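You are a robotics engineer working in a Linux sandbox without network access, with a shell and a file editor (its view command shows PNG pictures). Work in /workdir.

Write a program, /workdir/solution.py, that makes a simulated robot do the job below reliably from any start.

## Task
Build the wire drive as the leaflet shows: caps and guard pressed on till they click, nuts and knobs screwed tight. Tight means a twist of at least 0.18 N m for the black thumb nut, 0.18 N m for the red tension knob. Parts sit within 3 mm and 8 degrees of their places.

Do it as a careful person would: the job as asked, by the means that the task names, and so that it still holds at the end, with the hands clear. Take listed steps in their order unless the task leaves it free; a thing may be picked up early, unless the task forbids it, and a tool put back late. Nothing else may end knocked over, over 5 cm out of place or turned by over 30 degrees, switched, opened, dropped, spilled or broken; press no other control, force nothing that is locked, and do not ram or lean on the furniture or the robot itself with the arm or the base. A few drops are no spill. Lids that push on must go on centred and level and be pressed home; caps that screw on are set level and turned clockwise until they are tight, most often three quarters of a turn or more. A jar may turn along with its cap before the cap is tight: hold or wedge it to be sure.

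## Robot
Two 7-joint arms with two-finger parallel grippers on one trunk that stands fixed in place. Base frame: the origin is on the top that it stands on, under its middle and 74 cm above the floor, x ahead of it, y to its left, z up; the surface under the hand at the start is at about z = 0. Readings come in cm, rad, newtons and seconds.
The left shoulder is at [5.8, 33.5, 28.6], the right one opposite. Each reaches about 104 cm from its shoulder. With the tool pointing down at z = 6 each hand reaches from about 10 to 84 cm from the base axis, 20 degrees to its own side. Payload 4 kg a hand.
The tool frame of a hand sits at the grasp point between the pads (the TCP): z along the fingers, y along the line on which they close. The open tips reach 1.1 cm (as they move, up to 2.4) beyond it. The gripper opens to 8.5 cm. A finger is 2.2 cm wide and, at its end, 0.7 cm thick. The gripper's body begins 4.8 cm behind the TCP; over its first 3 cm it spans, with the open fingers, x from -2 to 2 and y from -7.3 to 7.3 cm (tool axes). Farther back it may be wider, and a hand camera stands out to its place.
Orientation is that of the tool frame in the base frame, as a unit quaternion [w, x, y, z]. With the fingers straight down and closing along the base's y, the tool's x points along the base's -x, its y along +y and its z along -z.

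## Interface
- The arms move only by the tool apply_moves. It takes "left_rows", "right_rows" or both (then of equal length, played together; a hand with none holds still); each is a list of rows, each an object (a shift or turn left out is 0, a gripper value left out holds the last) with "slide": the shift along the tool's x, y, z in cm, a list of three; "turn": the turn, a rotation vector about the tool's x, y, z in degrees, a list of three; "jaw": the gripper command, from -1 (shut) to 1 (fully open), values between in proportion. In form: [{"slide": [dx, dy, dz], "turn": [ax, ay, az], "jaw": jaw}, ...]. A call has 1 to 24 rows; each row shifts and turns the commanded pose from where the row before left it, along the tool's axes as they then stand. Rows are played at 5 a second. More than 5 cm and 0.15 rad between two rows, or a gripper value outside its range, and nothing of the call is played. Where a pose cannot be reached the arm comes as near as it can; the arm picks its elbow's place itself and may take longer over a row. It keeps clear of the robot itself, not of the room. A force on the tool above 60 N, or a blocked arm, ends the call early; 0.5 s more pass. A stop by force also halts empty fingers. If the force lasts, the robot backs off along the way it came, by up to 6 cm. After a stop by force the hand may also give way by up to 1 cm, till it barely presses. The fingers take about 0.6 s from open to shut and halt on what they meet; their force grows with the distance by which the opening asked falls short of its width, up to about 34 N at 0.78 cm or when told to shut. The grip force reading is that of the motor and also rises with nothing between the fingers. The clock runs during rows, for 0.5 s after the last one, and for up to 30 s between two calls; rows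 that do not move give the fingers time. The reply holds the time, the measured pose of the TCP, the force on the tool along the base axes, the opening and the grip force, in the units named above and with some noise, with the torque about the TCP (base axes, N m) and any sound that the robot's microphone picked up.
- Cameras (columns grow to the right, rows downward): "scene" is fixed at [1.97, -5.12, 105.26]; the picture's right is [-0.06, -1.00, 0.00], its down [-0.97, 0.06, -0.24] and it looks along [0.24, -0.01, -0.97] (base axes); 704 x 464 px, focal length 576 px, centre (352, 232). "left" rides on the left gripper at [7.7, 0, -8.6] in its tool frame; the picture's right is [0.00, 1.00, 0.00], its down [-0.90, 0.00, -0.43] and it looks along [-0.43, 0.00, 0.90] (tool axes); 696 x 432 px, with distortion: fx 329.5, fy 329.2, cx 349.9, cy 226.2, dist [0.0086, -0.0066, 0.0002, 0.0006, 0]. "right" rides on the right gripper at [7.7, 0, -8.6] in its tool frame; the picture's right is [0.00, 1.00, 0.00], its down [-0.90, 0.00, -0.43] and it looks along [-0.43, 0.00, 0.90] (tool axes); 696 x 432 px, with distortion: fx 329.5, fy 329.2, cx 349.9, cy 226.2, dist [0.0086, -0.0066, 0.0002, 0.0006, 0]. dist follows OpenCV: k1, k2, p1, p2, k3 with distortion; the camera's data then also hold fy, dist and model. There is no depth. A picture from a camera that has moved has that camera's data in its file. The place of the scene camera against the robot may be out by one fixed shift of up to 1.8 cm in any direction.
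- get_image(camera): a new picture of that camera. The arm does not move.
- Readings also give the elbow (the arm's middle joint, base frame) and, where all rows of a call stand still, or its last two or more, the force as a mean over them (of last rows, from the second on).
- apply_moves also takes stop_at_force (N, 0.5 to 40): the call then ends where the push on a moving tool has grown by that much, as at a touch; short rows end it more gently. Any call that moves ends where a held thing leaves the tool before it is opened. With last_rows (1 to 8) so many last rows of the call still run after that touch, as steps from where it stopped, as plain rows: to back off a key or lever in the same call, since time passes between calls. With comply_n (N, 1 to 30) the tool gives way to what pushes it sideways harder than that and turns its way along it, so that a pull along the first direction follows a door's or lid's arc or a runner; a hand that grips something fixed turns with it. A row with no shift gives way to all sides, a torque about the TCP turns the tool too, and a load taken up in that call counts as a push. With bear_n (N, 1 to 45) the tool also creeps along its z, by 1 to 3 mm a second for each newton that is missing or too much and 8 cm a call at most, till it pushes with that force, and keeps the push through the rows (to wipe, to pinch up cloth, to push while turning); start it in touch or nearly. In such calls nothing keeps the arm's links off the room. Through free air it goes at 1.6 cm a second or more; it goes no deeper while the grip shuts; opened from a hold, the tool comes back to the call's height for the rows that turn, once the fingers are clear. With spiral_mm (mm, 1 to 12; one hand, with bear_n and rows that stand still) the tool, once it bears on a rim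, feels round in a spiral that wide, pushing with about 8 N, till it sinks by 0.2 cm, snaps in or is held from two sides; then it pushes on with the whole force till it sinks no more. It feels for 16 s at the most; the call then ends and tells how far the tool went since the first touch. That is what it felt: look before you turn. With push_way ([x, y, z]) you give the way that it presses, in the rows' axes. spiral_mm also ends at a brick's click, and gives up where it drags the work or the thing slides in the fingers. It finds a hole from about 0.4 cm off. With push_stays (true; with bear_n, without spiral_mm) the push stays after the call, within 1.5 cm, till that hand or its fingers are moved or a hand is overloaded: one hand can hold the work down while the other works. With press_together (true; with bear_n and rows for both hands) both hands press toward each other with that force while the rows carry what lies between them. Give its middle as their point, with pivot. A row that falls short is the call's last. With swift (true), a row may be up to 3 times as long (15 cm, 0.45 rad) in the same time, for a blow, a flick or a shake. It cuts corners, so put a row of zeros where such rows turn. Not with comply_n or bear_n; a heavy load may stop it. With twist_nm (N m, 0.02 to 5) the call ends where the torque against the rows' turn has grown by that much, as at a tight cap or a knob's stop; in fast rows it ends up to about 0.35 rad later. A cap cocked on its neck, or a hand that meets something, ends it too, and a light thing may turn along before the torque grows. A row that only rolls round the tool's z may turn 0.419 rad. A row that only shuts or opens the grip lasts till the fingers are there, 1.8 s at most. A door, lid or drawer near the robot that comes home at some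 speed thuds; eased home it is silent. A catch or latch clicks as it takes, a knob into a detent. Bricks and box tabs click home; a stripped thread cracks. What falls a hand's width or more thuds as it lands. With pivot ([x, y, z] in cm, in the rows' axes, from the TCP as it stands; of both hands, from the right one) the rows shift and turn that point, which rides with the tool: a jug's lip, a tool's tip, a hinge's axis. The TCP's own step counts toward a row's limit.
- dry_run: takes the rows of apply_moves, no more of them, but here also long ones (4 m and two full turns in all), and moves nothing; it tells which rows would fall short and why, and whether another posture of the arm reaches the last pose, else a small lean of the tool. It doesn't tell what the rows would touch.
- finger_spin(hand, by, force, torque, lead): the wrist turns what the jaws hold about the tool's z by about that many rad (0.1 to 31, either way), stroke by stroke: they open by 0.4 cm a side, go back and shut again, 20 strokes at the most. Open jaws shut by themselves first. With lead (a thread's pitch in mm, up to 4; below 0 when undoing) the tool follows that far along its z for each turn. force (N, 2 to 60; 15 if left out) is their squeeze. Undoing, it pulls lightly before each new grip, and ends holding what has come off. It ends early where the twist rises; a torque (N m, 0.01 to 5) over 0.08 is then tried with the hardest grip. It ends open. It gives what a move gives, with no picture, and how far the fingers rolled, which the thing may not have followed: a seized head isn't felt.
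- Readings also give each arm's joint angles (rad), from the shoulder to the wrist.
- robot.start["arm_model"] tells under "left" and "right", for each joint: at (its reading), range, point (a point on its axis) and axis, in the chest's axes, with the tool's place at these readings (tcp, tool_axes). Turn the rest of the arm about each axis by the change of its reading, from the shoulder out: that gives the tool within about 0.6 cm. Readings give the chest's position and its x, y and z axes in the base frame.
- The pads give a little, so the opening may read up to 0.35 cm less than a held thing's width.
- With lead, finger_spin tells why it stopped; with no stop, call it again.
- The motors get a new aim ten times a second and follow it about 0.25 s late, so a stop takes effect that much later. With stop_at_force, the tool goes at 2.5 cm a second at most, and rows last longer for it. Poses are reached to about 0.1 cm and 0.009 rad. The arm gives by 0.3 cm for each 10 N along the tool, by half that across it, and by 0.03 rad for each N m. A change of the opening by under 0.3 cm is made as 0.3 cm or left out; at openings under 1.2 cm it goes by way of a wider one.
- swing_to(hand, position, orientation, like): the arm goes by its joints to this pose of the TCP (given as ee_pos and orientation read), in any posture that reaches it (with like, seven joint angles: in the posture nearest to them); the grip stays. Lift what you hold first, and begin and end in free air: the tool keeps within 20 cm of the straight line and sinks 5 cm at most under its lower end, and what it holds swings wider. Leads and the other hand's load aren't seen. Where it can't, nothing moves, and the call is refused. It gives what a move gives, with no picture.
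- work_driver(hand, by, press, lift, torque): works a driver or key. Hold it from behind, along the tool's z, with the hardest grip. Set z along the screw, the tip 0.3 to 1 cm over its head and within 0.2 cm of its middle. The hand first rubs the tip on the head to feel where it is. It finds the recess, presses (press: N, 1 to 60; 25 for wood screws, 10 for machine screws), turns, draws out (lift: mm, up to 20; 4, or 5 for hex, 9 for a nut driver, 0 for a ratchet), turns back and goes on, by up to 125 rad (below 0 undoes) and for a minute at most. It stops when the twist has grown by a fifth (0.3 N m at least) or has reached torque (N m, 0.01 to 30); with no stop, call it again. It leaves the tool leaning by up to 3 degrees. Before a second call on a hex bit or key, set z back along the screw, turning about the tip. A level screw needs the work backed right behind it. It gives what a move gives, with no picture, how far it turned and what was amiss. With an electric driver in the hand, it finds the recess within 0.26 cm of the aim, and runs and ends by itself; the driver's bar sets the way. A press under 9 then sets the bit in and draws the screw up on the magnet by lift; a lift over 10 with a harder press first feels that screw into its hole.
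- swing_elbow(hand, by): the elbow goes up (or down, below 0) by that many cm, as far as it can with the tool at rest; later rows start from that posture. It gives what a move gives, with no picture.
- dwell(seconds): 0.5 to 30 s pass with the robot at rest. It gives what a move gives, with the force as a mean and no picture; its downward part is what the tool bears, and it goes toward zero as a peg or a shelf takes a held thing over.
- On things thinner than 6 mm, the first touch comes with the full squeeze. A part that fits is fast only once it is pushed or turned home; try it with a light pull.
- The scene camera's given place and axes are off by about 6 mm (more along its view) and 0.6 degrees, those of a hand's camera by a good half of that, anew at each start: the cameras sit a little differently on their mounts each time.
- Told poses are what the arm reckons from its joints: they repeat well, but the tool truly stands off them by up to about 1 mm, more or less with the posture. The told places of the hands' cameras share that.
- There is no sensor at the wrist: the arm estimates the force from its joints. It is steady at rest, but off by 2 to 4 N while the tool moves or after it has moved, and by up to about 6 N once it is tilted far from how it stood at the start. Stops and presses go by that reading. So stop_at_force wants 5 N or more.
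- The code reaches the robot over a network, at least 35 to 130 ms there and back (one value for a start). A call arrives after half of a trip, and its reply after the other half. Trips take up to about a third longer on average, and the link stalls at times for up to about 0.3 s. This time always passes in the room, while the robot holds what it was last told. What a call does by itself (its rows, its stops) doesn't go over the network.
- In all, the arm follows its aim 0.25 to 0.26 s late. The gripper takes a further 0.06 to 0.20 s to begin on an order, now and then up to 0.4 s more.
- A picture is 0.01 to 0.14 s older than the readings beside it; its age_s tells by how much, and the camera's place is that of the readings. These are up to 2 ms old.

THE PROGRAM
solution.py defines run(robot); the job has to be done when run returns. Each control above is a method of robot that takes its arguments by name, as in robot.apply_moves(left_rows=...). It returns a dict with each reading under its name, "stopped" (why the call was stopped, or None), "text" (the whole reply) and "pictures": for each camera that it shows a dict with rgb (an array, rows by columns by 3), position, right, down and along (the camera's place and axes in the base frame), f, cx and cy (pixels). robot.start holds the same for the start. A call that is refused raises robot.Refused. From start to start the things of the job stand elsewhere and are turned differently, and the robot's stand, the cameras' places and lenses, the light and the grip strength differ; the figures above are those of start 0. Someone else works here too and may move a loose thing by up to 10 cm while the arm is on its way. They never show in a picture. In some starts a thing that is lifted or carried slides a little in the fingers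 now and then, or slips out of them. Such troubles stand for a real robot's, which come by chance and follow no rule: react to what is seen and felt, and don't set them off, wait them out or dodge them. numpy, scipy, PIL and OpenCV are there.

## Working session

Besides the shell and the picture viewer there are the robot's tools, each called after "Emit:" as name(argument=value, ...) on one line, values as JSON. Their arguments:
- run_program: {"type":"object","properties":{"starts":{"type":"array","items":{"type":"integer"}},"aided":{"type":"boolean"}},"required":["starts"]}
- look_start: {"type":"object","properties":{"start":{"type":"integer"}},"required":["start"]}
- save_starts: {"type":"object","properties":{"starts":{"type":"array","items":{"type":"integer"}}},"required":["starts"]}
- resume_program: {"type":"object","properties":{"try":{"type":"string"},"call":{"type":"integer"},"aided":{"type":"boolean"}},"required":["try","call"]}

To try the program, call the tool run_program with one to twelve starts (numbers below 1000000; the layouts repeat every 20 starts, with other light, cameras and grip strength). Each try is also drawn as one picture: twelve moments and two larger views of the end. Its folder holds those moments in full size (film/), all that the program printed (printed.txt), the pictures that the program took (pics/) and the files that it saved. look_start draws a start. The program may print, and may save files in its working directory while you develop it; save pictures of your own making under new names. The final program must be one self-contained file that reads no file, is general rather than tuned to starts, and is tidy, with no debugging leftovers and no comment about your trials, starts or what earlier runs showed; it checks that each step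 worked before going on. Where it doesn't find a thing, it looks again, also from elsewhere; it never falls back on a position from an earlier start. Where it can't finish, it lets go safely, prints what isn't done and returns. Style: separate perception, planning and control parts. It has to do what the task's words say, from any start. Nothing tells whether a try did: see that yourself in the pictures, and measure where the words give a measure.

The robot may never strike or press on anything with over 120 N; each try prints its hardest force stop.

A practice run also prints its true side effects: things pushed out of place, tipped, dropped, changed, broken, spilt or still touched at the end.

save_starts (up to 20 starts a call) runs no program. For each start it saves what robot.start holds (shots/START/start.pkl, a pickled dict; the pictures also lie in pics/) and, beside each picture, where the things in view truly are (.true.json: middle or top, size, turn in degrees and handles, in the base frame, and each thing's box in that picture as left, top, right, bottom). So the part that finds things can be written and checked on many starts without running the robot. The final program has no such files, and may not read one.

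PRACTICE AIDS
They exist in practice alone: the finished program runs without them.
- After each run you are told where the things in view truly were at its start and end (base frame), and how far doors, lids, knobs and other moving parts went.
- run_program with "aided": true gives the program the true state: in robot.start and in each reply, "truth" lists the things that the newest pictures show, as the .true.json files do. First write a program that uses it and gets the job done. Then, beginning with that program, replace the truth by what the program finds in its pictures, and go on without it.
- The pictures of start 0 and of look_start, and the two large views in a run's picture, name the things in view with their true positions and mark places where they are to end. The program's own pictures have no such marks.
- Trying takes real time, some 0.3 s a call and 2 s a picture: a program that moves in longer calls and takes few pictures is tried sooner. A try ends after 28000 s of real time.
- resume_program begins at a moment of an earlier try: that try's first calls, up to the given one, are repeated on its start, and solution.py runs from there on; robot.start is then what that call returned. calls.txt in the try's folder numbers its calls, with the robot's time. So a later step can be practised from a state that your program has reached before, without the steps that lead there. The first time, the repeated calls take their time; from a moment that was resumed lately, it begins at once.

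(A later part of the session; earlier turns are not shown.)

```bash
cd /workdir; cat src/00_head.py src/10_geometry.py src/20_product.py src/25_gripper.py
```

```text
"""Builds the four-roll wire drive with two arms.

Lengths are in cm and angles in rad. A pose is a 4 x 4 matrix. The file has
five parts: geometry, product (what the leaflet shows), perception, planning
and control.
"""
import re
from collections import Counter
from dataclasses import dataclass, replace
from functools import cached_property, lru_cache
from itertools import product

import cv2
import numpy as np
from scipy.spatial.transform import Rotation


# ----------------------------------------------------------------------------
# Geometry
# ----------------------------------------------------------------------------

UP = np.array([0.0, 0.0, 1.0])


def rotation(vector):
    return cv2.Rodrigues(np.asarray(vector, float).reshape(3))[0]


def rotation_vector(matrix):
    return Rotation.from_matrix(matrix).as_rotvec()


def pose(position=(0, 0, 0), axes=None):
    result = np.eye(4)
    result[:3, 3] = position
    if axes is not None:
        result[:3, :3] = axes
    return result


def upright(x, y, z=0.0, yaw=0.0):
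    return pose((x, y, z), rotation((0, 0, yaw)))


def inverse(T):
    return pose(-T[:3, :3].T @ T[:3, 3], T[:3, :3].T)


def carry(T, points):
    return np.asarray(points, float) @ T[:3, :3].T + T[:3, 3]


def raised(T, height):
    return pose(UP * height) @ T


def nudged(T, step):
    """The pose after a shift and a turn, both given in its own axes."""
    return T @ pose(step[:3], rotation(step[3:]))


def between(start, goal, share):
    turn = rotation_vector(start[:3, :3].T @ goal[:3, :3])
    return pose(start[:3, 3] + share * (goal - start)[:3, 3], start[:3, :3] @ rotation(share * turn))


def yaw_of(T):
    return np.arctan2(T[1, 0], T[0, 0])


def tilt_of(T):
    return np.arccos(np.clip(T[2, 2], -1, 1))


def wrapped(angle, period=2 * np.pi):
    return (angle + period / 2) % period - period / 2


def length(vector):
    return float(np.linalg.norm(vector))


def unit(vectors):
    return vectors / (np.linalg.norm(vectors, axis=-1, keepdims=True) + 1e-12)


def evenly(low, high, spacing):
    return np.linspace(low, high, int(np.ceil((high - low) / spacing)) + 1)


def line_samples(a, b, spacing):
    """Points along a line, clear of its ends, with its direction."""
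    a, b = np.asarray(a, float), np.asarray(b, float)
    count = max(1, int(length(b - a) / spacing))
    share = (np.arange(count) + 1.0) / (count + 1)
    return a + share[:, None] * (b - a), np.tile(unit(b - a), (count, 1))


def circle_samples(radius, z, x, y, spacing):
    count = max(12, int(2 * np.pi * radius / spacing))
    angle = 2 * np.pi * (np.arange(count) + 0.5) / count
    c, s = np.cos(angle), np.sin(angle)
    return (np.stack([x + radius * c, y + radius * s, 0 * c + z], 1),
            np.stack([-s, c, 0 * c], 1))


def slab_span(start, way, low, high):
    way = np.where(np.abs(way) < 1e-9, 1e-9, way)
    a, b = (low - start) / way, (high - start) / way
    return np.minimum(a, b), np.maximum(a, b)


@dataclass
class Ring:
    """A round patch on a level face; if it is sharp, its edge stands out."""
    radius: float
    z: float
    x: float = 0.0
    y: float = 0.0
    paint: str = ""
    sharp: bool = True

    def hull(self):
        return circle_samples(self.radius, self.z, self.x, self.y, 0.4)[0]

    def edges(self, eye, spacing):
        return [circle_samples(self.radius, self.z, self.x, self.y, spacing)] if self.sharp else []


@dataclass
class Outline:
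    """A polygon that shows on a level face; shade is +1 if light, -1 if dark."""
    corners: list
    z: float
    shade: int = 0

    def edges(self, eye, spacing):
        points = [(x, y, self.z) for x, y in self.corners]
        return [line_samples(a, b, spacing)
                for a, b in zip(points, points[1:] + points[:1])]


@dataclass
class Cylinder:
    """An upright cylinder; shows names those of its edges that stand out."""
    radius: float
    low: float
    high: float
    x: float = 0.0
    y: float = 0.0
    shows: str = "top sides foot"
    paint: str = ""

    def hull(self):
        return np.concatenate([circle_samples(self.radius, z, self.x, self.y, 0.4)[0]
                               for z in (self.low, self.high)])

    def edges(self, eye, spacing):
        found = [circle_samples(self.radius, z, self.x, self.y, spacing)
                 for name, z in (("top", self.high), ("foot", self.low))
                 if name in self.shows]
        dx, dy = eye[0] - self.x, eye[1] - self.y
        if "sides" in self.shows and np.hypot(dx, dy) > 2 * self.radius:
            half = np.arccos(self.radius / np.hypot(dx, dy))
            for angle in np.arctan2(dy, dx) + np.array([half, -half]):
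                x = self.x + self.radius * np.cos(angle)
                y = self.y + self.radius * np.sin(angle)
                found.append(line_samples((x, y, self.low), (x, y, self.high), spacing))
        return found

    def bounds(self, margin=0.0):
        return Box(self.radius, self.radius, self.low, self.high, self.x, self.y).bounds(margin)

    def surface(self, spacing):
        rings = [(self.radius, z) for z in evenly(self.low, self.high, spacing)]
        rings += [(radius, z) for radius in evenly(0, self.radius, spacing)[:-1]
                  for z in (self.low, self.high)]
        return np.concatenate([circle_samples(*ring, self.x, self.y, spacing)[0] for ring in rings])

    def hides(self, points, eye, margin):
        way = eye - points
        start = points[:, :2] - (self.x, self.y)
        a = (way[:, :2] ** 2).sum(1) + 1e-9
        b = (start * way[:, :2]).sum(1)
        root = b * b - a * ((start ** 2).sum(1) - (self.radius + margin) ** 2)
        half = np.sqrt(np.maximum(root, 0))
        near, far = slab_span(points[:, 2], way[:, 2], self.low - margin, self.high + margin)
        near, far = np.maximum(near, (-b - half) / a), np.minimum(far, (half - b) / a)
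        return (root > 0) & (np.minimum(far, 1) > np.maximum(near, 0))

    def distance(self, points):
        radial = np.hypot(points[:, 0] - self.x, points[:, 1] - self.y) - self.radius
        axial = np.maximum(self.low - points[:, 2], points[:, 2] - self.high)
        return np.where((radial > 0) & (axial > 0), np.hypot(radial, axial), np.maximum(radial, axial))


@dataclass
class Box:
    half_x: float
    half_y: float
    low: float
    high: float
    x: float = 0.0
    y: float = 0.0
    shows: str = "top sides foot"
    paint: str = ""

    def hull(self):
        return np.array([(x, y, z) for z in (self.low, self.high)
                         for x, y in rectangle(self.half_x, self.half_y, self.x, self.y)])

    def edges(self, eye, spacing):
        corners = rectangle(self.half_x, self.half_y, self.x, self.y)
        found = []
        for name, z in (("top", self.high), ("foot", self.low)):
            if name in self.shows:
                found += Outline(corners, z).edges(eye, spacing)
        if "sides" in self.shows:
            found += [line_samples((x, y, self.low), (x, y, self.high), spacing)
                      for x, y in corners]
        return found

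    def bounds(self, margin=0.0):
        return (np.array([self.x - self.half_x, self.y - self.half_y, self.low]) - margin,
                np.array([self.x + self.half_x, self.y + self.half_y, self.high]) + margin)

    def surface(self, spacing):
        low, high = self.bounds()
        grid = np.stack(np.meshgrid(*map(evenly, low, high, [spacing] * 3)), -1).reshape(-1, 3)
        return grid[self.distance(grid) > -1e-6]

    def hides(self, points, eye, margin):
        near, far = slab_span(points, eye - points, *self.bounds(margin))
        return far.min(1, initial=1) > near.max(1, initial=0)

    def distance(self, points):
        low, high = self.bounds()
        outside = np.maximum(low - points, points - high)
        return np.where(outside.max(1) > 0,
                        np.linalg.norm(np.maximum(outside, 0), axis=1), outside.max(1))


def rectangle(half_x, half_y, x=0.0, y=0.0):
    return [(x - half_x, y - half_y), (x + half_x, y - half_y),
            (x + half_x, y + half_y), (x - half_x, y + half_y)]


def displaced(piece, x, y, z):
    heights = {name: getattr(piece, name) + z for name in ("z", "low", "high") if hasattr(piece, name)}
    return replace(piece, x=piece.x + x, y=piece.y + y, **heights)


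def solids(shape):
    return [piece for piece in shape if isinstance(piece, (Cylinder, Box))]


def hidden(points, eye, bodies, margin):
    """Which points the bodies, pairs of shape and pose, hide from the eye."""
    result = np.zeros(len(points), bool)
    for shape, T in bodies:
        back = inverse(T)
        local, local_eye = carry(back, points), carry(back, eye)
        for piece in solids(shape):
            result |= piece.hides(local, local_eye, margin)
    return result


def distance_to(points, bodies):
    """Each point's distance from the nearest of the bodies."""
    result = np.full(len(points), 99.0)
    for shape, T in bodies:
        local = carry(inverse(T), points)
        for piece in solids(shape):
            result = np.minimum(result, piece.distance(local))
    return result


# ----------------------------------------------------------------------------
# Product: the housing and the parts, as the leaflet shows them
# ----------------------------------------------------------------------------
# The housing's frame lies in the middle of its top plate, x along the arrow
# and y toward the motor. A part's frame lies in the middle of its underside.

PLATE_HEIGHT = 4.4
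WIRE_Y, AXLE_Y, ARM_Y, SHAFT_Y = 1.275, -0.6, 3.155, -2.03
SOCKET_X, AXLE_X, PIVOT_X, STUD_X = 7.5, 3.6, 0.9, 6.3

PLATE = Outline(rectangle(9.3, 5.4), 0)
SOCKETS = [Outline(rectangle(0.84, 0.84, k * SOCKET_X, WIRE_Y), 0, -1) for k in (-1, 0, 1)]
ARROW = Outline([(-2.266, -4.85), (0.987, -4.85), (0.987, -5.284), (2.46, -4.714),
                 (0.987, -4.144), (0.987, -4.578), (-2.266, -4.578)], 0, 1)
PINS = [Cylinder(0.5, 0, 1.85, 0, SHAFT_Y, "sides")] + [
    pin for k in (-1, 1) for pin in (
        Cylinder(0.5, 0, 2.3, k * AXLE_X, AXLE_Y, "sides"),
        Cylinder(0.3, 2.3, 3.3, k * AXLE_X, AXLE_Y, "sides"),
        Cylinder(0.3, 0, 1.95, k * PIVOT_X, ARM_Y, "sides"),
        Cylinder(0.3, 0, 2.05, k * STUD_X, ARM_Y, "sides"))]
CASE = [Box(9.3, 5.4, -PLATE_HEIGHT, 0, shows=""),
        Box(2.1, 5.2, -PLATE_HEIGHT, -0.1, 0, 10.5, shows="")]
HOUSING = [PLATE, ARROW] + SOCKETS + PINS + CASE

# The leaflet leans on a wedge. Its frame lies in the middle of its lower edge, x up its face.
LEAFLET_LEAN = np.radians(60)
LEAFLET = [Outline(rectangle(14.85, 21, 14.85), 0)] + [
    Box(4.95, 21, -0.58 * (34.65 - x), 0, x, shows="") for x in (4.95, 14.85, 24.75)]


@dataclass
class Hold:
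    """A stretch of a part that the jaws can take; across is the way its faces look, if flat."""
    width: float
    start: tuple
    end: tuple
    across: tuple = ()


def sideways(width, low, high, across=()):
    return Hold(width, (0, 0, low), (0, 0, high), across)


def endways(height, radius):
    return Hold(height, (-radius, 0, height / 2), (radius, 0, height / 2), (0, 0, 1))


@dataclass(eq=False)
class Kind:
    """A kind of part.

    It is fitted by the first of its holds, and looks the same after a turn by
    period (0 if round). falls lists the other ways in which it can rest, as the
    angle of its axis from the vertical and the side that is down, in degrees.
    """
    name: str
    shape: list
    paint: str
    holds: list
    period: float = 0.0
    falls: tuple = ()
    fastening: str = "loose"

    @cached_property
    def solids(self):
        return [(piece, piece.hull()) for piece in solids(self.shape)]

    @cached_property
    def rings(self):
        return [(piece, piece.hull()) for piece in self.shape
                if isinstance(piece, Ring) and piece.paint]

    @cached_property
    def hull(self):
        return np.concatenate([points for _, points in self.solids])

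    @cached_property
    def core(self):
        """Points well inside the part, toward the top of each of its solids."""
        return np.concatenate([0.6 * points + 0.4 * points[points[:, 2] == piece.high].mean(0)
                               for piece, points in self.solids])

    @cached_property
    def height(self):
        return self.hull[:, 2].max()

    @cached_property
    def middle(self):
        return UP * self.height / 2

    @cached_property
    def steadiness(self):
        """The tilt from which the part still falls back onto its underside."""
        return np.arctan2(self.shape[0].bounds()[1][:2].min(), self.height / 2)

    def settled(self, T):
        """Roughly how the part comes to rest when it is let go on the bench at this pose."""
        tilt = tilt_of(T)
        rest = min([0] + [np.radians(fall) for fall, _ in self.falls if tilt > self.steadiness],
                   key=lambda rest: abs(rest - tilt) + (rest == 0))
        axes = rotation(unit(np.cross(T[:3, 2], UP)) * (tilt - rest)) @ T[:3, :3]
        return self.resting(*carry(T, self.middle)[:2], axes)

    def resting(self, x, y, axes):
        """The pose with these axes, on the bench, with the middle over x and y."""
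        offset = axes @ self.middle
        return pose((x - offset[0], y - offset[1], -(self.hull @ axes[2]).min()), axes)


def guide(colour):
    shape = [Box(0.8, 0.8, 0, 2.7, shows="sides foot", paint=colour),
             Box(0.8, 0.8, 2.7, 4.0, shows="top sides", paint=colour)]
    shape += [Box(0.35, 0.2, 2.58, 2.98, x, 0, "", "brass") for x in (-1.15, 1.15)]
    return Kind(f"{colour} wire guide", shape, colour,
                [sideways(1.6, 1.5, 4.0, (0, 1, 0)), sideways(1.6, 3.05, 4.0, (1, 0, 0)),
                 endways(4.0, 0.8)],
                np.pi, ((90, 90), (76, 0), (180, 0)))


def disc(name, paint, radius, shape):
    """A gear or roll, which is the same on both faces."""
    shape = shape + [replace(ring, z=0) for ring in shape[1:]]
    return Kind(name, shape, paint, [sideways(2 * radius, 0, 1.15), endways(1.15, radius)],
                falls=((90, 0),))


def gear(size, radius):
    return disc(f"{size} gear", "brass", radius,
                [Cylinder(radius, 0, 1.12, shows="top sides", paint="brass"),
                 Ring(1.03, 1.16), Ring(0.54, 1.16, paint="hole")])


def cap(name, paint, radius, rim, top_radius, top):
    shape = [Cylinder(radius, 0, rim, paint=paint),
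             Cylinder(top_radius, rim, top, shows="top", paint=paint),
             Ring(0.52, 0, paint="shaded"), Ring(0.52, top, paint="lit", sharp=False)]
    return Kind(name, shape, paint, [sideways(2 * radius, 0, rim), endways(top, top_radius)],
                falls=((90, 0), (180, 0)), fastening="click")


BLUE_GUIDE, WHITE_GUIDE, GREEN_GUIDE = guide("blue"), guide("white"), guide("green")
SMALL_GEAR, LARGE_GEAR = gear("small", 1.6), gear("large", 2.2)
PRESSURE_ARM = Kind(
    "pressure arm",
    [Box(3.5, 0.9, 0, 1.15, paint="steel"), Cylinder(0.5, 1.15, 3.05, shows="sides", paint="steel"),
     Ring(0.35, 1.15, -2.7, 0, "hole"), Ring(0.35, 1.15, 2.7, 0, "hole")],
    "steel",
    [sideways(1.0, 1.3, 3.0)]
    + [Hold(width, (k * 3.5, 0, 0.57), (k * 1.5, 0, 0.57), across)
       for k in (-1, 1) for width, across in ((1.8, (0, 1, 0)), (1.15, (0, 0, 1)))],
    np.pi, ((90, 90), (115, 90)))
FEED_ROLL = disc(
    "grooved feed roll", "black", 1.85,
    [Cylinder(1.85, 0, 1.15, paint="black"), Ring(0.55, 1.15, paint="hole")])
PRESSURE_ROLL = disc(
    "pressure roll", "seal", 1.85,
    [Cylinder(1.83, 0, 1.12, shows="top sides", paint="steel"), Ring(1.39, 1.12, paint="seal"),
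     Ring(0.86, 1.12, paint="steel"), Ring(0.56, 1.12, paint="hole")])
GUARD = cap("gear guard", "yellow", 1.5, 1.07, 1.2, 1.38)
AXLE_CAP = cap("axle cap", "orange", 0.85, 1.03, 0.7, 1.2)
THUMB_NUT = Kind(
    "black thumb nut",
    [Cylinder(0.75, 0, 1.58, paint="brass"), Cylinder(1.26, 1.58, 3.0, paint="black"),
     Ring(0.4, 3.0, paint="brass")],
    "black", [sideways(2.5, 1.58, 3.0), endways(3.0, 0.75)],
    falls=((72, 0), (180, 0)), fastening="screw")
KNOB = Kind(
    "red tension knob",
    [Cylinder(0.7, 0, 1.16, paint="brass"), Cylinder(0.7, 1.16, 2.79, shows="sides", paint="red"),
     Cylinder(1.27, 2.79, 4.18, paint="red"), Ring(0.4, 4.18, paint="brass")],
    "red", [sideways(2.5, 2.79, 4.18), endways(4.18, 0.7)],
    falls=((79, 0), (180, 0)), fastening="screw")


@dataclass(eq=False)
class Seat:
    """A part's place on the housing, and how the fingers get there between its neighbours.

    Heights are those of the part's underside over the plate: z when it is home,
    entry where it first meets its pin or socket, and lowest where the fingers
    bring it before it sinks, is pressed or is screwed the rest of the way. The
    jaws close along the angle closing from the arrow, in degrees, with the
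    fingertips the height tips above the underside.
    """
    kind: Kind
    x: float
    y: float
    z: float
    entry: float
    lowest: float
    closing: float
    tips: float

    @property
    def drops(self):
        """Whether the part is let go before it rests on anything."""
        return self.kind in (FEED_ROLL, PRESSURE_ROLL, GUARD)

    def pose_on(self, housing, z=None):
        return housing @ upright(self.x, self.y, self.z if z is None else z)

    def body_on(self, housing):
        return self.kind.shape, self.pose_on(housing)


def pair(kind, x, y, z, entry, lowest, closing, tips):
    return [Seat(kind, k * x, y, z, entry, lowest, k * closing, tips) for k in (-1, 1)]


SEATS = (
    [Seat(kind, k * SOCKET_X, WIRE_Y, -0.8, 0, -0.8, 90, 3.0)
     for k, kind in ((-1, BLUE_GUIDE), (0, WHITE_GUIDE), (1, GREEN_GUIDE))]
    + [Seat(SMALL_GEAR, 0, SHAFT_Y, 0, 1.9, 0, 0, 0.4)]
    + pair(LARGE_GEAR, AXLE_X, AXLE_Y, 0, 3.3, 0, 90, 0.4)
    + pair(PRESSURE_ARM, AXLE_X, ARM_Y, 0, 2.05, 0, 90, 1.5)
    + pair(FEED_ROLL, AXLE_X, AXLE_Y, 1.16, 3.3, 1.9, 40, 0.55)
    + pair(PRESSURE_ROLL, AXLE_X, ARM_Y, 1.15, 3.1, 1.95, 20, 0.55)
    + [Seat(GUARD, 0, SHAFT_Y, 1.24, 1.9, 1.67, 0, 0.7)]
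    + pair(AXLE_CAP, AXLE_X, ARM_Y, 2.46, 3.1, 2.59, 0, 0.3)
    + pair(THUMB_NUT, AXLE_X, AXLE_Y, 2.38, 3.3, 3.02, 0, 1.8)
    + pair(KNOB, STUD_X, ARM_Y, 1.18, 2.05, 1.77, -80, 3.0))

FULL_OPENING = 8.53


def tip_reach(opening):
    """How far the fingertips stand beyond the TCP at this opening."""
    return np.sqrt(5.67 ** 2 - (opening / 2 - 0.55) ** 2) - 3.22


def gripper_shape(opening):
    """The fingers, palm, camera and wrist in the tool's frame."""
    tip, half = tip_reach(opening), opening / 2
    shape = [Box(2.0, 7.0, -9.5, -4.8), Cylinder(4.0, -15, -9.5), Cylinder(5.0, -35, -15)]
    for k in (-1, 1):
        shape += [Box(1.1, 0.33, tip - 3.75, tip, 0, k * (half + 0.33)),
                  Box(0.75, 0.16, tip - 3.75, tip - 0.4, 0, k * (half + 0.82)),
                  Box(0.75, 0.16, tip - 3.75, tip - 0.9, 0, k * (half + 1.14)),
                  Box(1.4, 1.6, tip - 5.5, tip - 3.7, 0, k * (half + 1.6)),
                  Box(1.9, 2.4, -4.8, tip - 5.3, 0, k * (half + 2.4))]
    return shape


CAMERA_BODY = Box(2.8, 2.2, -12.5, -7.8, 7.8, 0)
CAMERA_EYE = (7.7, 0, -8.6)


def robot_feet(start):
    """The columns on which the arms stand and the pole between them, as bodies."""
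    chest = np.array(start["chest position"])
    columns = [chest + model["point"][0] for model in
               (start["arm_model"]["left"], start["arm_model"]["right"])]
    pole = [Cylinder(4.7, 0, 8), Box(9, 2.7, 8, 10.5, -1.8), Cylinder(2.0, 10, 110)]
    return ([([Cylinder(4.7, 0, 34)], upright(x, y)) for x, y, _ in columns]
            + [(pole, upright(*chest[:2]))])
```

```bash
cd /workdir; cat src/45_bench.py src/42_fallen.py src/40_detect.py
```

```text
class Bench:
    """What is known to be on the bench."""

    def __init__(self, start):
        self.fixtures = robot_feet(start)
        self.map = BenchMap([])
        self.housing = None
        self.fitted = []
        self.loose = []

    def fitted_bodies(self):
        return [seat.body_on(self.housing) for seat in self.fitted]

    def fixed_bodies(self):
        return self.fixtures + [(PINS + CASE, self.housing)] + self.fitted_bodies()

    def bodies(self, without=None):
        return self.fixed_bodies() + [part.body for part in self.loose if part is not without]

    def parts(self, kind):
        return [part for part in self.loose if part.kind is kind]

    def skyline(self):
        """The height of the tallest thing that a carried part has to clear."""
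        tops = [PLATE_HEIGHT + seat.z + seat.kind.height for seat in self.fitted]
        tops += [carry(part.pose, part.kind.hull)[:, 2].max() for part in self.loose]
        return max(tops + [PLATE_HEIGHT + pin.high for pin in PINS])

    def unfitted(self, held=None):
        """How many parts of each kind have to be somewhere on the bench."""
        return (Counter(seat.kind for seat in SEATS if seat not in self.fitted)
                - Counter([held.kind] if held else []))

    def missing(self, held=None):
        return self.unfitted(held) - Counter(part.kind for part in self.loose)

    def chart(self, views):
        """Finds the bare bench, the wall, the leaflet and the parts."""
        self.map = BenchMap(views)
        self.fixtures.append(self.map.wall())
        if (guess := self.map.leaflet()) is not None:
            seen_at, _ = fit_edges(views, LEAFLET, guess, (1, 1, FIXED, FIXED, FIXED, 0.03),
                                   reaches=(12, 8, 5, 3), spacing=1.0)
            self.fixtures.append((LEAFLET, seen_at))
        self.revise(views)

    def rummage(self, kind, views, point):
        """Looks for a missing part that may lie at any angle near a point."""
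        found = find_fallen(kind, views, self.bodies(), point)
        if found.score > 0.6:
            self.loose.append(found)

    def revise(self, views, held=None):
        """Forgets the parts that have gone from their places and looks for those that are missing."""
        self.loose = [part for part in self.loose if not any(
            has_gone(part, view, self.bodies(without=part)) for view in views)]
        if not self.missing(held):
            return
        wanted = self.unfitted(held)
        rivals = self.loose + find_parts(views, self.bodies(), list(wanted))
        self.loose = []
        for found in sorted(rivals, key=lambda found: -found.score):
            if wanted[found.kind] and all(length(found.middle - part.middle) > 1.6 for part in self.loose):
                self.loose.append(found)
                wanted[found.kind] -= 1

class Volume:
    """What the views agree on in a block of space: edges, by their direction, and paints."""
    CELL = np.array([0.2, 0.2, 0.4])
    SIZE = np.array([150, 150, 36])
    DIRECTIONS = 8

    def __init__(self, views, bodies, centre, paints):
        self.corner = np.array([*centre[:2], 0]) - self.CELL * self.SIZE * (0.5, 0.5, 0)
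        columns, rows, levels = self.SIZE
        x, y = np.meshgrid(np.arange(2 * columns) / 2, np.arange(2 * rows) / 2)
        layers = []
        for level in range(levels):
            points = self.corner + self.CELL * np.stack([x, y, 0 * x + level], -1)
            shown = np.mean([self.slice(view, points, bodies, paints) for view in views], 0)
            taken = distance_to(points[::2, ::2].reshape(-1, 3), bodies).reshape(rows, columns) < -0.2
            layers.append([*(shown[:-1] / np.maximum(shown[-1], 0.5)), -np.float32(taken)])
        keys = [*range(self.DIRECTIONS), *paints, "taken"]
        self.signs = dict(zip(keys, np.ascontiguousarray(np.int16(100 * np.array(layers)).swapaxes(0, 1))))

    def slice(self, view, points, bodies, paints):
        """One view's edges and paints on a level, and where it can see that level."""
        pixels = np.float32(view.project(points))
        image = cv2.remap(view.image, pixels, None, cv2.INTER_LINEAR)
        tints = cv2.remap(view.tints, pixels[::2, ::2].copy(), None, cv2.INTER_LINEAR)
        across, along = (cv2.Sobel(image, -1, *order) / 8 for order in ((1, 0), (0, 1)))
        signs = []
        for angle in np.arange(self.DIRECTIONS) * np.pi / self.DIRECTIONS:
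            c, s = float(np.cos(angle)), float(np.sin(angle))
            normal, tangent = (np.sqrt(cv2.transform(change ** 2, np.ones((1, 3))))
                               for change in (c * along - s * across, c * across + s * along))
            edge = cv2.dilate(np.clip((normal - 2 * tangent - 1) / 5, 0, 1), np.ones((3, 3)))[::2, ::2]
            signs.append(edge - cv2.blur(edge, (9, 9)))
        signs += [likeness(tints, paint) for paint in paints] + [np.ones(tints.shape[:2])]
        coarse = points[2::4, 2::4]
        seen = view.sees(coarse.reshape(-1, 3), bodies, -0.2).reshape(coarse.shape[:2])
        return np.float32(signs) * seen.repeat(2, 0).repeat(2, 1)

    def best_places(self, marks, count=3):
        """The places for a set of marks, pairs of offset and sign, that agree best with the views."""
        cells = np.int32(np.round([offset / self.CELL for offset, _ in marks]))
        low = cells.min(0)
        columns, rows, levels = self.SIZE - (cells.max(0) - low)
        total = np.zeros((levels, rows, columns), np.int16)
        for (x, y, z), (_, key) in zip(cells - low, marks):
            total += self.signs[key][z:z + levels, y:y + rows, x:x + columns]
        places = []
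        for _ in range(count):
            z, y, x = np.unravel_index(total.argmax(), total.shape)
            places.append((total[z, y, x] / (100 * len(marks)), self.corner + self.CELL * ((x, y, z) - low)))
            total[:, max(y - 8, 0):y + 9, max(x - 8, 0):x + 9] = -30000
        return places


def attitudes(kind):
    """Axes that cover the ways in which a part can lie, some 15 degrees apart."""
    step = np.radians(15)
    two_faced = all(fall < 100 for fall, _ in kind.falls)
    for tilt in np.arange(0, (np.pi / 2 if two_faced else np.pi) + 0.01, step):
        headings = np.linspace(0, 2 * np.pi, max(1, round(24 * np.sin(tilt))), endpoint=False)
        for heading, spin in product(headings, np.arange(0, max(kind.period - 0.01, 0.01), 1.5 * step)):
            yield rotation((0, 0, heading)) @ rotation((0, tilt, 0)) @ rotation((0, 0, spin))


def painted_points(kind, eye):
    """Points on a part that show from the eye, in its own frame, and their paints."""
    points, paints = [], []
    for piece, _ in kind.solids:
        points.append(piece.surface(0.3))
        paints += [piece.paint] * len(points[-1])
    points, paints = np.concatenate(points), np.array(paints, object)
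    for ring, _ in kind.rings:
        paints[(np.hypot(*(points[:, :2] - (ring.x, ring.y)).T) < ring.radius)
               & (np.abs(points[:, 2] - ring.z) < 0.06)] = ring.paint
    seen = ~hidden(points + 0.25 * unit(eye - points), eye, [(kind.shape, np.eye(4))], 0.12)
    seen &= np.isin(paints, list(PAINTS))
    return points[seen], paints[seen]


def marks_of(kind, axes):
    """Where a part with these axes shows edges and paints from above, and where it takes up room."""
    def some(count, points, keys):
        return [(axes @ points[k], keys[k]) for k in np.int32(np.linspace(0, len(points) - 1, count))]

    eye = kind.middle + 24 * axes[2]
    points, ways = (np.concatenate(column) for column in
                    zip(*(run for piece in kind.shape for run in piece.edges(eye, 0.1))))
    ways = ways @ axes.T
    seen = ~hidden(points, eye, [(kind.shape, np.eye(4))], -0.02) & (np.abs(ways[:, 2]) < 0.8)
    directions = np.int32(np.round(np.arctan2(ways[:, 1], ways[:, 0]) / np.pi * Volume.DIRECTIONS))
    return (some(70, points[seen], directions[seen] % Volume.DIRECTIONS)
            + some(20, *painted_points(kind, eye)) + some(20, kind.core, ["taken"] * len(kind.core)))


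def paint_agreement(part, views, bodies):
    shares = []
    for view in views:
        points, paints = painted_points(part.kind, carry(inverse(part.pose), view.eye))
        points = carry(part.pose, points)
        seen = view.sees(points, bodies, -0.05)
        columns, rows = np.int32(np.round(view.project(points[seen]))).T
        for paint in set(paints[seen]):
            shares += list(likeness(view.tints[rows, columns][paints[seen] == paint], paint))
    return float(np.mean(shares)) if shares else 0.0


def is_resting(part, bodies):
    """Whether a part touches the bench or a body without being sunk into it."""
    def room(points):
        points = carry(part.pose, points)
        return np.minimum(distance_to(points, bodies), points[:, 2])

    surface = np.concatenate([piece.surface(0.3) for piece, _ in part.kind.solids])
    return -0.45 < room(surface).min() < 0.35 and np.mean(room(part.kind.core) < 0) < 0.1


def rate_fallen(kind, guess, views, bodies):
    """The part as fitted to the views from a guess, scored by its edges and paints."""
    T, agreed = fit_edges(views, kind.shape, guess, [0.3] * 6, bodies, (5, 3, 2, 2, 1.5),
                          middle=kind.middle)
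    part = Sighting(kind, T)
    shown, whole = (sum(len(Edges(view, kind.shape, T, others)) for view in views)
                    for others in (bodies, []))
    agreed = 0.45 + (agreed - 0.45) * np.sqrt(shown / max(whole, 1))
    part.score = agreed * np.sqrt(paint_agreement(part, views, bodies)) * is_resting(part, bodies)
    return part if part.is_askew else replace(part, pose=kind.settled(T))


def find_fallen(kind, views, bodies, centre):
    """The likeliest sighting of a part that lies at any angle on or against the bodies near a point."""
    bodies = [body for body in bodies if distance_to(np.array([centre]), [body]) < 22]
    volume = Volume(views, bodies, centre, [*{piece.paint for piece in kind.shape} & set(PAINTS)])
    guesses = [(score, Sighting(kind, pose(position, axes))) for axes in attitudes(kind)
               for score, position in volume.best_places(marks_of(kind, axes))]
    chosen = []
    for _, guess in sorted(guesses, key=lambda guess: -guess[0]):
        if len(chosen) < 30 and sum(length(guess.middle - other.middle) < 1.5 for other in chosen) < 6:
            chosen.append(guess)
    return max((rate_fallen(kind, guess.pose, views, bodies) for guess in chosen),
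               key=lambda part: part.score)

@dataclass(eq=False)
class Sighting:
    kind: Kind
    pose: np.ndarray
    score: float = 1.0

    @property
    def middle(self):
        return carry(self.pose, self.kind.middle)

    @property
    def body(self):
        return self.kind.shape, self.pose

    @property
    def is_askew(self):
        """Whether the part lies on or against something."""
        return not self.is_near(Sighting(self.kind, self.kind.settled(self.pose)))

    def rests_like(self, other):
        return abs(tilt_of(self.pose) - tilt_of(other.pose)) < 0.1

    def is_near(self, other):
        turn = rotation_vector(self.pose[:3, :3] @ other.pose[:3, :3].T)
        return self.rests_like(other) and length(self.middle - other.middle) < 0.6 and length(turn) < 0.3


def fill_hull(canvas, pixels, value):
    hull = cv2.convexHull(np.int32(np.round(np.clip(pixels, -3000, 3000) * 8)))
    cv2.fillConvexPoly(canvas, hull, value, shift=3)


def covered(view, bodies, margin):
    """The pixels that the bodies take up, each grown by a margin in cm."""
    canvas = np.zeros(view.image.shape[:2], np.uint8)
    for shape, T in bodies:
        for piece in solids(shape):
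            points = piece.hull()
            points = carry(T, points + margin * np.sign(points - points.mean(0)))
            if ((points - view.eye) @ view.pose[:3, 2]).min() > 0.5:
                fill_hull(canvas, view.project(points), 1)
    return canvas


class Blob:
    """A thing that stands out from the bench in a view, at a millimetre to the pixel."""
    SIZE = 110
    CODES = {paint: code for code, paint in enumerate([*PAINTS, "lit", "shaded"], 2)}

    def __init__(self, view, pixel, mask, blind):
        self.view, self.pixel = view, np.asarray(pixel, float)
        self.point = view.on_level(pixel, 1.3)[0]
        self.zoom = 10 * (self.point - view.eye) @ view.pose[:3, 2] / view.focal[0]
        warp = np.c_[self.zoom * np.eye(2), self.SIZE / 2 - self.zoom * self.pixel]
        size = (self.SIZE, self.SIZE)
        self.mask = cv2.warpAffine(np.float32(mask), warp, size) > 0.5
        self.open = cv2.warpAffine(blind, warp, size, borderValue=1) == 0
        tints = cv2.warpAffine(view.tints, warp, size)
        self.likeness = {paint: np.float16(likeness(tints, paint)) for paint in PAINTS}
        light = tints[..., 2] / np.percentile(tints[self.mask, 2], 85)
        self.likeness["lit"] = np.float16(np.clip((light - 0.72) / 0.12, 0, 1))
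        self.likeness["shaded"] = 1 - self.likeness["lit"]
        self.rim = max(1.0, 1.1 * self.zoom)
        self.whole = bool(self.open[depth_within(~self.mask) < 2 * self.rim].all())

    def draw(self, kind, T):
        """A picture of paint codes; 1 marks steel flanks, which mirror the bench."""
        canvas = np.zeros((self.SIZE, self.SIZE), np.uint8)
        eye = carry(inverse(T), self.view.eye)
        layers = sorted(kind.solids, key=lambda layer: -length(layer[1].mean(0) - eye))
        rings = [ring for ring in kind.rings if (eye[2] > ring[0].z) == (ring[0].z > 0)]
        for piece, points in layers + rings:
            points = carry(T, points)
            pixels = (self.view.project(points) - self.pixel) * self.zoom + self.SIZE / 2
            if piece.paint == "steel" and not isinstance(piece, Ring):
                fill_hull(canvas, pixels, 1)
                pixels = pixels[points[:, 2] >= points[:, 2].mean()]
            fill_hull(canvas, pixels, self.CODES[piece.paint])
        return canvas

    def score(self, kind, T):
        """From 0 to 1, how well the part's outline and paints agree with the blob."""
        canvas = self.draw(kind, T)
        drawn, painted = canvas > 0, canvas > 1
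        if (self.open & painted).sum() < 0.75 * painted.sum() + 1:
            return 0.0
        excess = depth_within(~drawn)[self.mask]
        lack = (depth_within(drawn) * np.where(painted, 1, 0.25))[self.open & ~self.mask & drawn]
        wrong = np.clip(np.r_[excess, lack] / self.rim - 0.5, 0, 1).sum() / self.mask.sum()
        score = np.exp(-2.5 * wrong)
        for paint in {piece.paint for piece in kind.shape if piece.paint}:
            core = self.open & (depth_within(canvas == self.CODES[paint]) > self.rim)
            weight = 0.9 if paint == kind.paint else 0.55 * min(1, core.sum() / 20)
            score *= 1 - weight * (1 - self.likeness[paint][core].sum(dtype=float) / max(core.sum(), 1))
        return float(score)

    def spot(self, kind, axes):
        """Where a part rests with these axes if its outline is centred on the blob."""
        x, y, _ = self.view.on_level(self.pixel, kind.middle[2])[0]
        moments = cv2.moments(np.uint8(self.draw(kind, kind.resting(x, y, axes)) > 0))
        off = np.array([moments["m10"], moments["m01"]]) / max(moments["m00"], 1) - self.SIZE / 2
        drawn, wanted = self.view.on_level([self.pixel + off / self.zoom, self.pixel], 1.5)
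        return np.array([x, y]) + (wanted - drawn)[:2]


def depth_within(mask):
    return cv2.distanceTransform(np.uint8(mask), cv2.DIST_L2, 3)


def find_blobs(view, bodies):
    """The small things that a view shows on the bench, apart from the known bodies."""
    blind = covered(view, view.blockers, 0.45) | covered(view, bodies, 0.3)
    bare = likeness(view.tints, "table") > 0.5
    contrast = np.linalg.norm(view.tints[..., :2] - np.float32(PAINTS["table"][:2]), axis=2)
    fringe = contrast < 0.35 * cv2.dilate(contrast, np.ones((3, 3)))
    mask = np.uint8(~bare & ~fringe & (blind == 0))
    blobs = []
    for outline in cv2.findContours(mask, cv2.RETR_LIST, cv2.CHAIN_APPROX_NONE)[0]:
        if cv2.contourArea(outline, oriented=True) > -20:
            continue
        moments = cv2.moments(outline)
        pixel = np.array([moments["m10"], moments["m01"]]) / moments["m00"]
        point = view.on_level(pixel, 1.0)[0]
        area = moments["m00"] * ((point - view.eye) @ view.pose[:3, 2] / view.focal[0]) ** 2
        if not 1.2 < area < 30 or length(point - view.eye) > 75:
            continue
        filled = cv2.drawContours(np.zeros_like(mask), [outline], 0, 1, cv2.FILLED)
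        around = cv2.dilate(filled, np.ones((9, 9))) > cv2.dilate(filled, np.ones((3, 3)))
        if bare[around].mean() > 0.6:
            blobs.append(Blob(view, pixel, filled, blind))
    return blobs


def match(blobs, kind, tilt, side):
    """The likeliest sighting of a kind that rests with this tilt toward this side."""
    def score(T):
        return float(np.mean([blob.score(kind, T) for blob in blobs]))

    lean = rotation((0, np.radians(tilt), 0)) @ rotation((0, 0, np.radians(side)))
    period = 2 * np.pi if tilt % 180 else kind.period
    rests = [rotation((0, 0, yaw)) @ lean for yaw in np.arange(0, period + 0.01, 0.26)]
    poses = [kind.resting(*np.median([blob.spot(kind, axes) for blob in blobs], 0), axes)
             for axes in rests]
    best = max((Sighting(kind, T, score(T)) for T in poses), key=lambda found: found.score)
    ways = np.diag([1, 1, 0, 0, 0, 0.6])[[0, 1, 5] if period else [0, 1]]
    for size in (0.4, 0.2, 0.1, 0.05) if best.score > 0.15 else ():
        for way in np.r_[ways, -ways]:
            T = shifted(best.pose, size * way, np.eye(3), kind.middle)
            if (better := score(T)) > best.score:
                best = Sighting(kind, T, better)
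    return best


def identify(blobs, kinds, thorough):
    """Sightings that could explain the blobs of one thing; it stands unless it clearly lies."""
    blobs = sorted(blobs, key=lambda blob: (not blob.whole, blob.zoom))
    blobs = blobs[:min(3, max(1, sum(blob.whole for blob in blobs)))]
    kinds = [kind for kind in kinds
             if max(blob.likeness[kind.paint][blob.mask].mean() for blob in blobs) > 0.12]
    sightings = [match(blobs, kind, 0, 0) for kind in kinds]
    if thorough or all(found.score < 0.8 for found in sightings):
        for kind in kinds:
            for tilt, side in kind.falls:
                sightings.append(match(blobs, kind, tilt, side))
                sightings[-1].score *= 0.85 if thorough or tilt < 80 else 0.7
    return sightings


def find_parts(views, bodies, kinds, thorough=False):
    """Rival sightings of these kinds for each unknown thing that the views show on the bench."""
    groups = []
    for blob in (blob for view in views for blob in find_blobs(view, bodies)):
        group = next((group for group in groups if length(group[0].point - blob.point) < 2.6), None)
        if group:
            group.append(blob)
        else:
            groups.append([blob])
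    return [found for group in groups for found in identify(group, kinds, thorough)
            if found.score > 0.35]


def share_showing(paint, part, view, others):
    """How much of the part's place shows this paint; 0 if the view cannot tell."""
    points = carry(part.pose, part.kind.core)
    seen = view.sees(points, others, margin=0.2)
    if seen.mean() < 0.5 or length(part.middle - view.eye) > 60:
        return 0.0
    columns, rows = np.int32(np.round(view.project(points[seen]))).T
    return float(likeness(view.tints[rows, columns], paint).mean())


def has_gone(part, view, others):
    return share_showing("table", part, view, others) > 0.65


def refine(part, view, others, reaches=(8, 5, 3, 2, 1.5)):
    """A loose part as a close view shows it; the score is the agreement of its edges."""
    turns = part.kind.period or tilt_of(part.pose) > 0.1
    spread = (0.4, 0.4, FIXED, FIXED, FIXED, 0.15 if turns else FIXED)
    return Sighting(part.kind, *fit_edges([view], part.kind.shape, part.pose, spread, others,
                                          reaches, middle=part.kind.middle))


def examine(part, view, others):
    """As refine, but a part on the bench may turn out to rest in another way than was thought."""
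    if part.is_askew:
        return refine(part, view, others, (3, 2, 1.5))
    seen = refine(part, view, others)
    rivals = [(found.score, refine(found, view, others))
              for found in find_parts([view], others, [part.kind], thorough=True)
              if length(found.middle - part.middle) < 2]
    _, best = max(rivals, key=lambda rival: rival[0] * rival[1].score, default=(0, seen))
    return best if best.score > seen.score + (0.1 if best.rests_like(part) else -0.25) else seen


def refine_held(load, view, tool):
    """A part in the fingers, in the tool's frame.

    One view can hardly tell a shift across the pads from one along the fingers,
    so a small shift is taken as the first, and a large one as a slide. A part
    that is held by a round stretch may also have turned about that.
    """
    def fit(limits, spread):
        steps = lattice(*[(limit, 0.05) for limit in limits], (play, 0.025))
        poses = [tool @ pose(step[:3]) @ load.pose @ upright(0, 0, 0, step[3]) for step in steps]
        T, agreed = fit_edges([view], kind.shape, search_edges(view, kind.shape, poses),
                              (*spread, FIXED, FIXED, 0.05 if play else FIXED), (), (5, 3, 2, 1.5),
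                              tool[:3, :3], kind.middle)
        return Sighting(kind, inverse(tool) @ T, agreed)

    kind = load.kind
    play = 0.3 if kind.period and not kind.holds[0].across else 0
    firm = fit((0, 0, 0), (0.1, 0.1, FIXED))
    slid = fit((0, 0.1, 0.7), (FIXED, 0.1, 0.2))
    slide = (slid.middle - load.middle)[2]
    return slid if not -0.3 < slide < 0.2 and slid.score > firm.score - 0.05 else firm


def find_on_seat(seat, view, housing, others):
    """The seat's part at whatever height it stands on its pin or in its socket."""
    kind, others = seat.kind, others + [(PINS, housing)]
    poses = [seat.pose_on(housing, z) for z in np.arange(seat.z, seat.entry + 0.1, 0.08)]
    spread = (0.02, 0.02, 0.2, 0.02, 0.02, 0.03 if kind.period else FIXED)
    home, other = (
        Sighting(kind, *fit_edges([view], kind.shape, guess, spread, others, (3, 2, 1.5)))
        for guess in (poses[0], search_edges(view, kind.shape, poses, others)))
    seen = other if other.score > home.score + 0.05 else home
    return seen if share_showing(kind.paint, seen, view, []) > 0.3 else replace(seen, score=0.0)


class BenchMap:
    """Which square centimetres of the bench the views show bare, and which show paper."""
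    CORNER = np.array([-5.0, -70.0])

    def __init__(self, views):
        x, y = np.meshgrid(np.arange(110.0), np.arange(140.0))
        self.points = np.stack([x + self.CORNER[0], y + self.CORNER[1], 0 * x], -1)
        self.bare = np.zeros(x.shape, bool)
        self.paper = np.zeros(x.shape, bool)
        for view in views:
            seen = view.sees(self.points.reshape(-1, 3), margin=0.5).reshape(x.shape)
            tints = cv2.remap(view.tints, np.float32(view.project(self.points)), None,
                              cv2.INTER_LINEAR)
            self.bare |= seen & (likeness(tints, "table") > 0.5)
            self.paper |= seen & (likeness(tints, "white") > 0.5) & (tints[..., 2] > 1.1)

    def wall(self):
        """The wall as a body, taken to begin where the bench is no longer seen."""
        beyond = (self.bare.sum(0) < 10) & (self.points[0, :, 0] > 40)
        return [Box(10, 100, -10, 100)], upright(self.points[0, beyond.argmax(), 0] + 11, 0)

    def leaflet(self):
        """Roughly, the pose of the leaflet: a wide strip of paper with bare bench around it."""
        evidence = np.float32(self.paper & ~self.bare) - self.bare
        best = (100, None)
        for yaw in np.radians(np.arange(-30, 31, 2)):
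            offsets = np.stack(np.meshgrid(*[np.arange(-26, 27)] * 2, [0]), -1)[:, :, 0]
            x, y, _ = np.moveaxis(offsets @ rotation((0, 0, yaw)), 2, 0)
            strip = (x > 0) & (x < 7) & (np.abs(y) < 21)
            apron = (x > -3) & (x < 3) & (np.abs(y) < 24) & ~strip
            scores = cv2.filter2D(evidence, -1, np.float32(strip) - 0.5 * apron)
            _, score, _, (column, row) = cv2.minMaxLoc(scores)
            if score > best[0]:
                best = score, upright(*self.points[row, column, :2], 0.5, yaw)
        return None if best[1] is None else best[1] @ pose(axes=rotation((0, -LEAFLET_LEAN, 0)))
```

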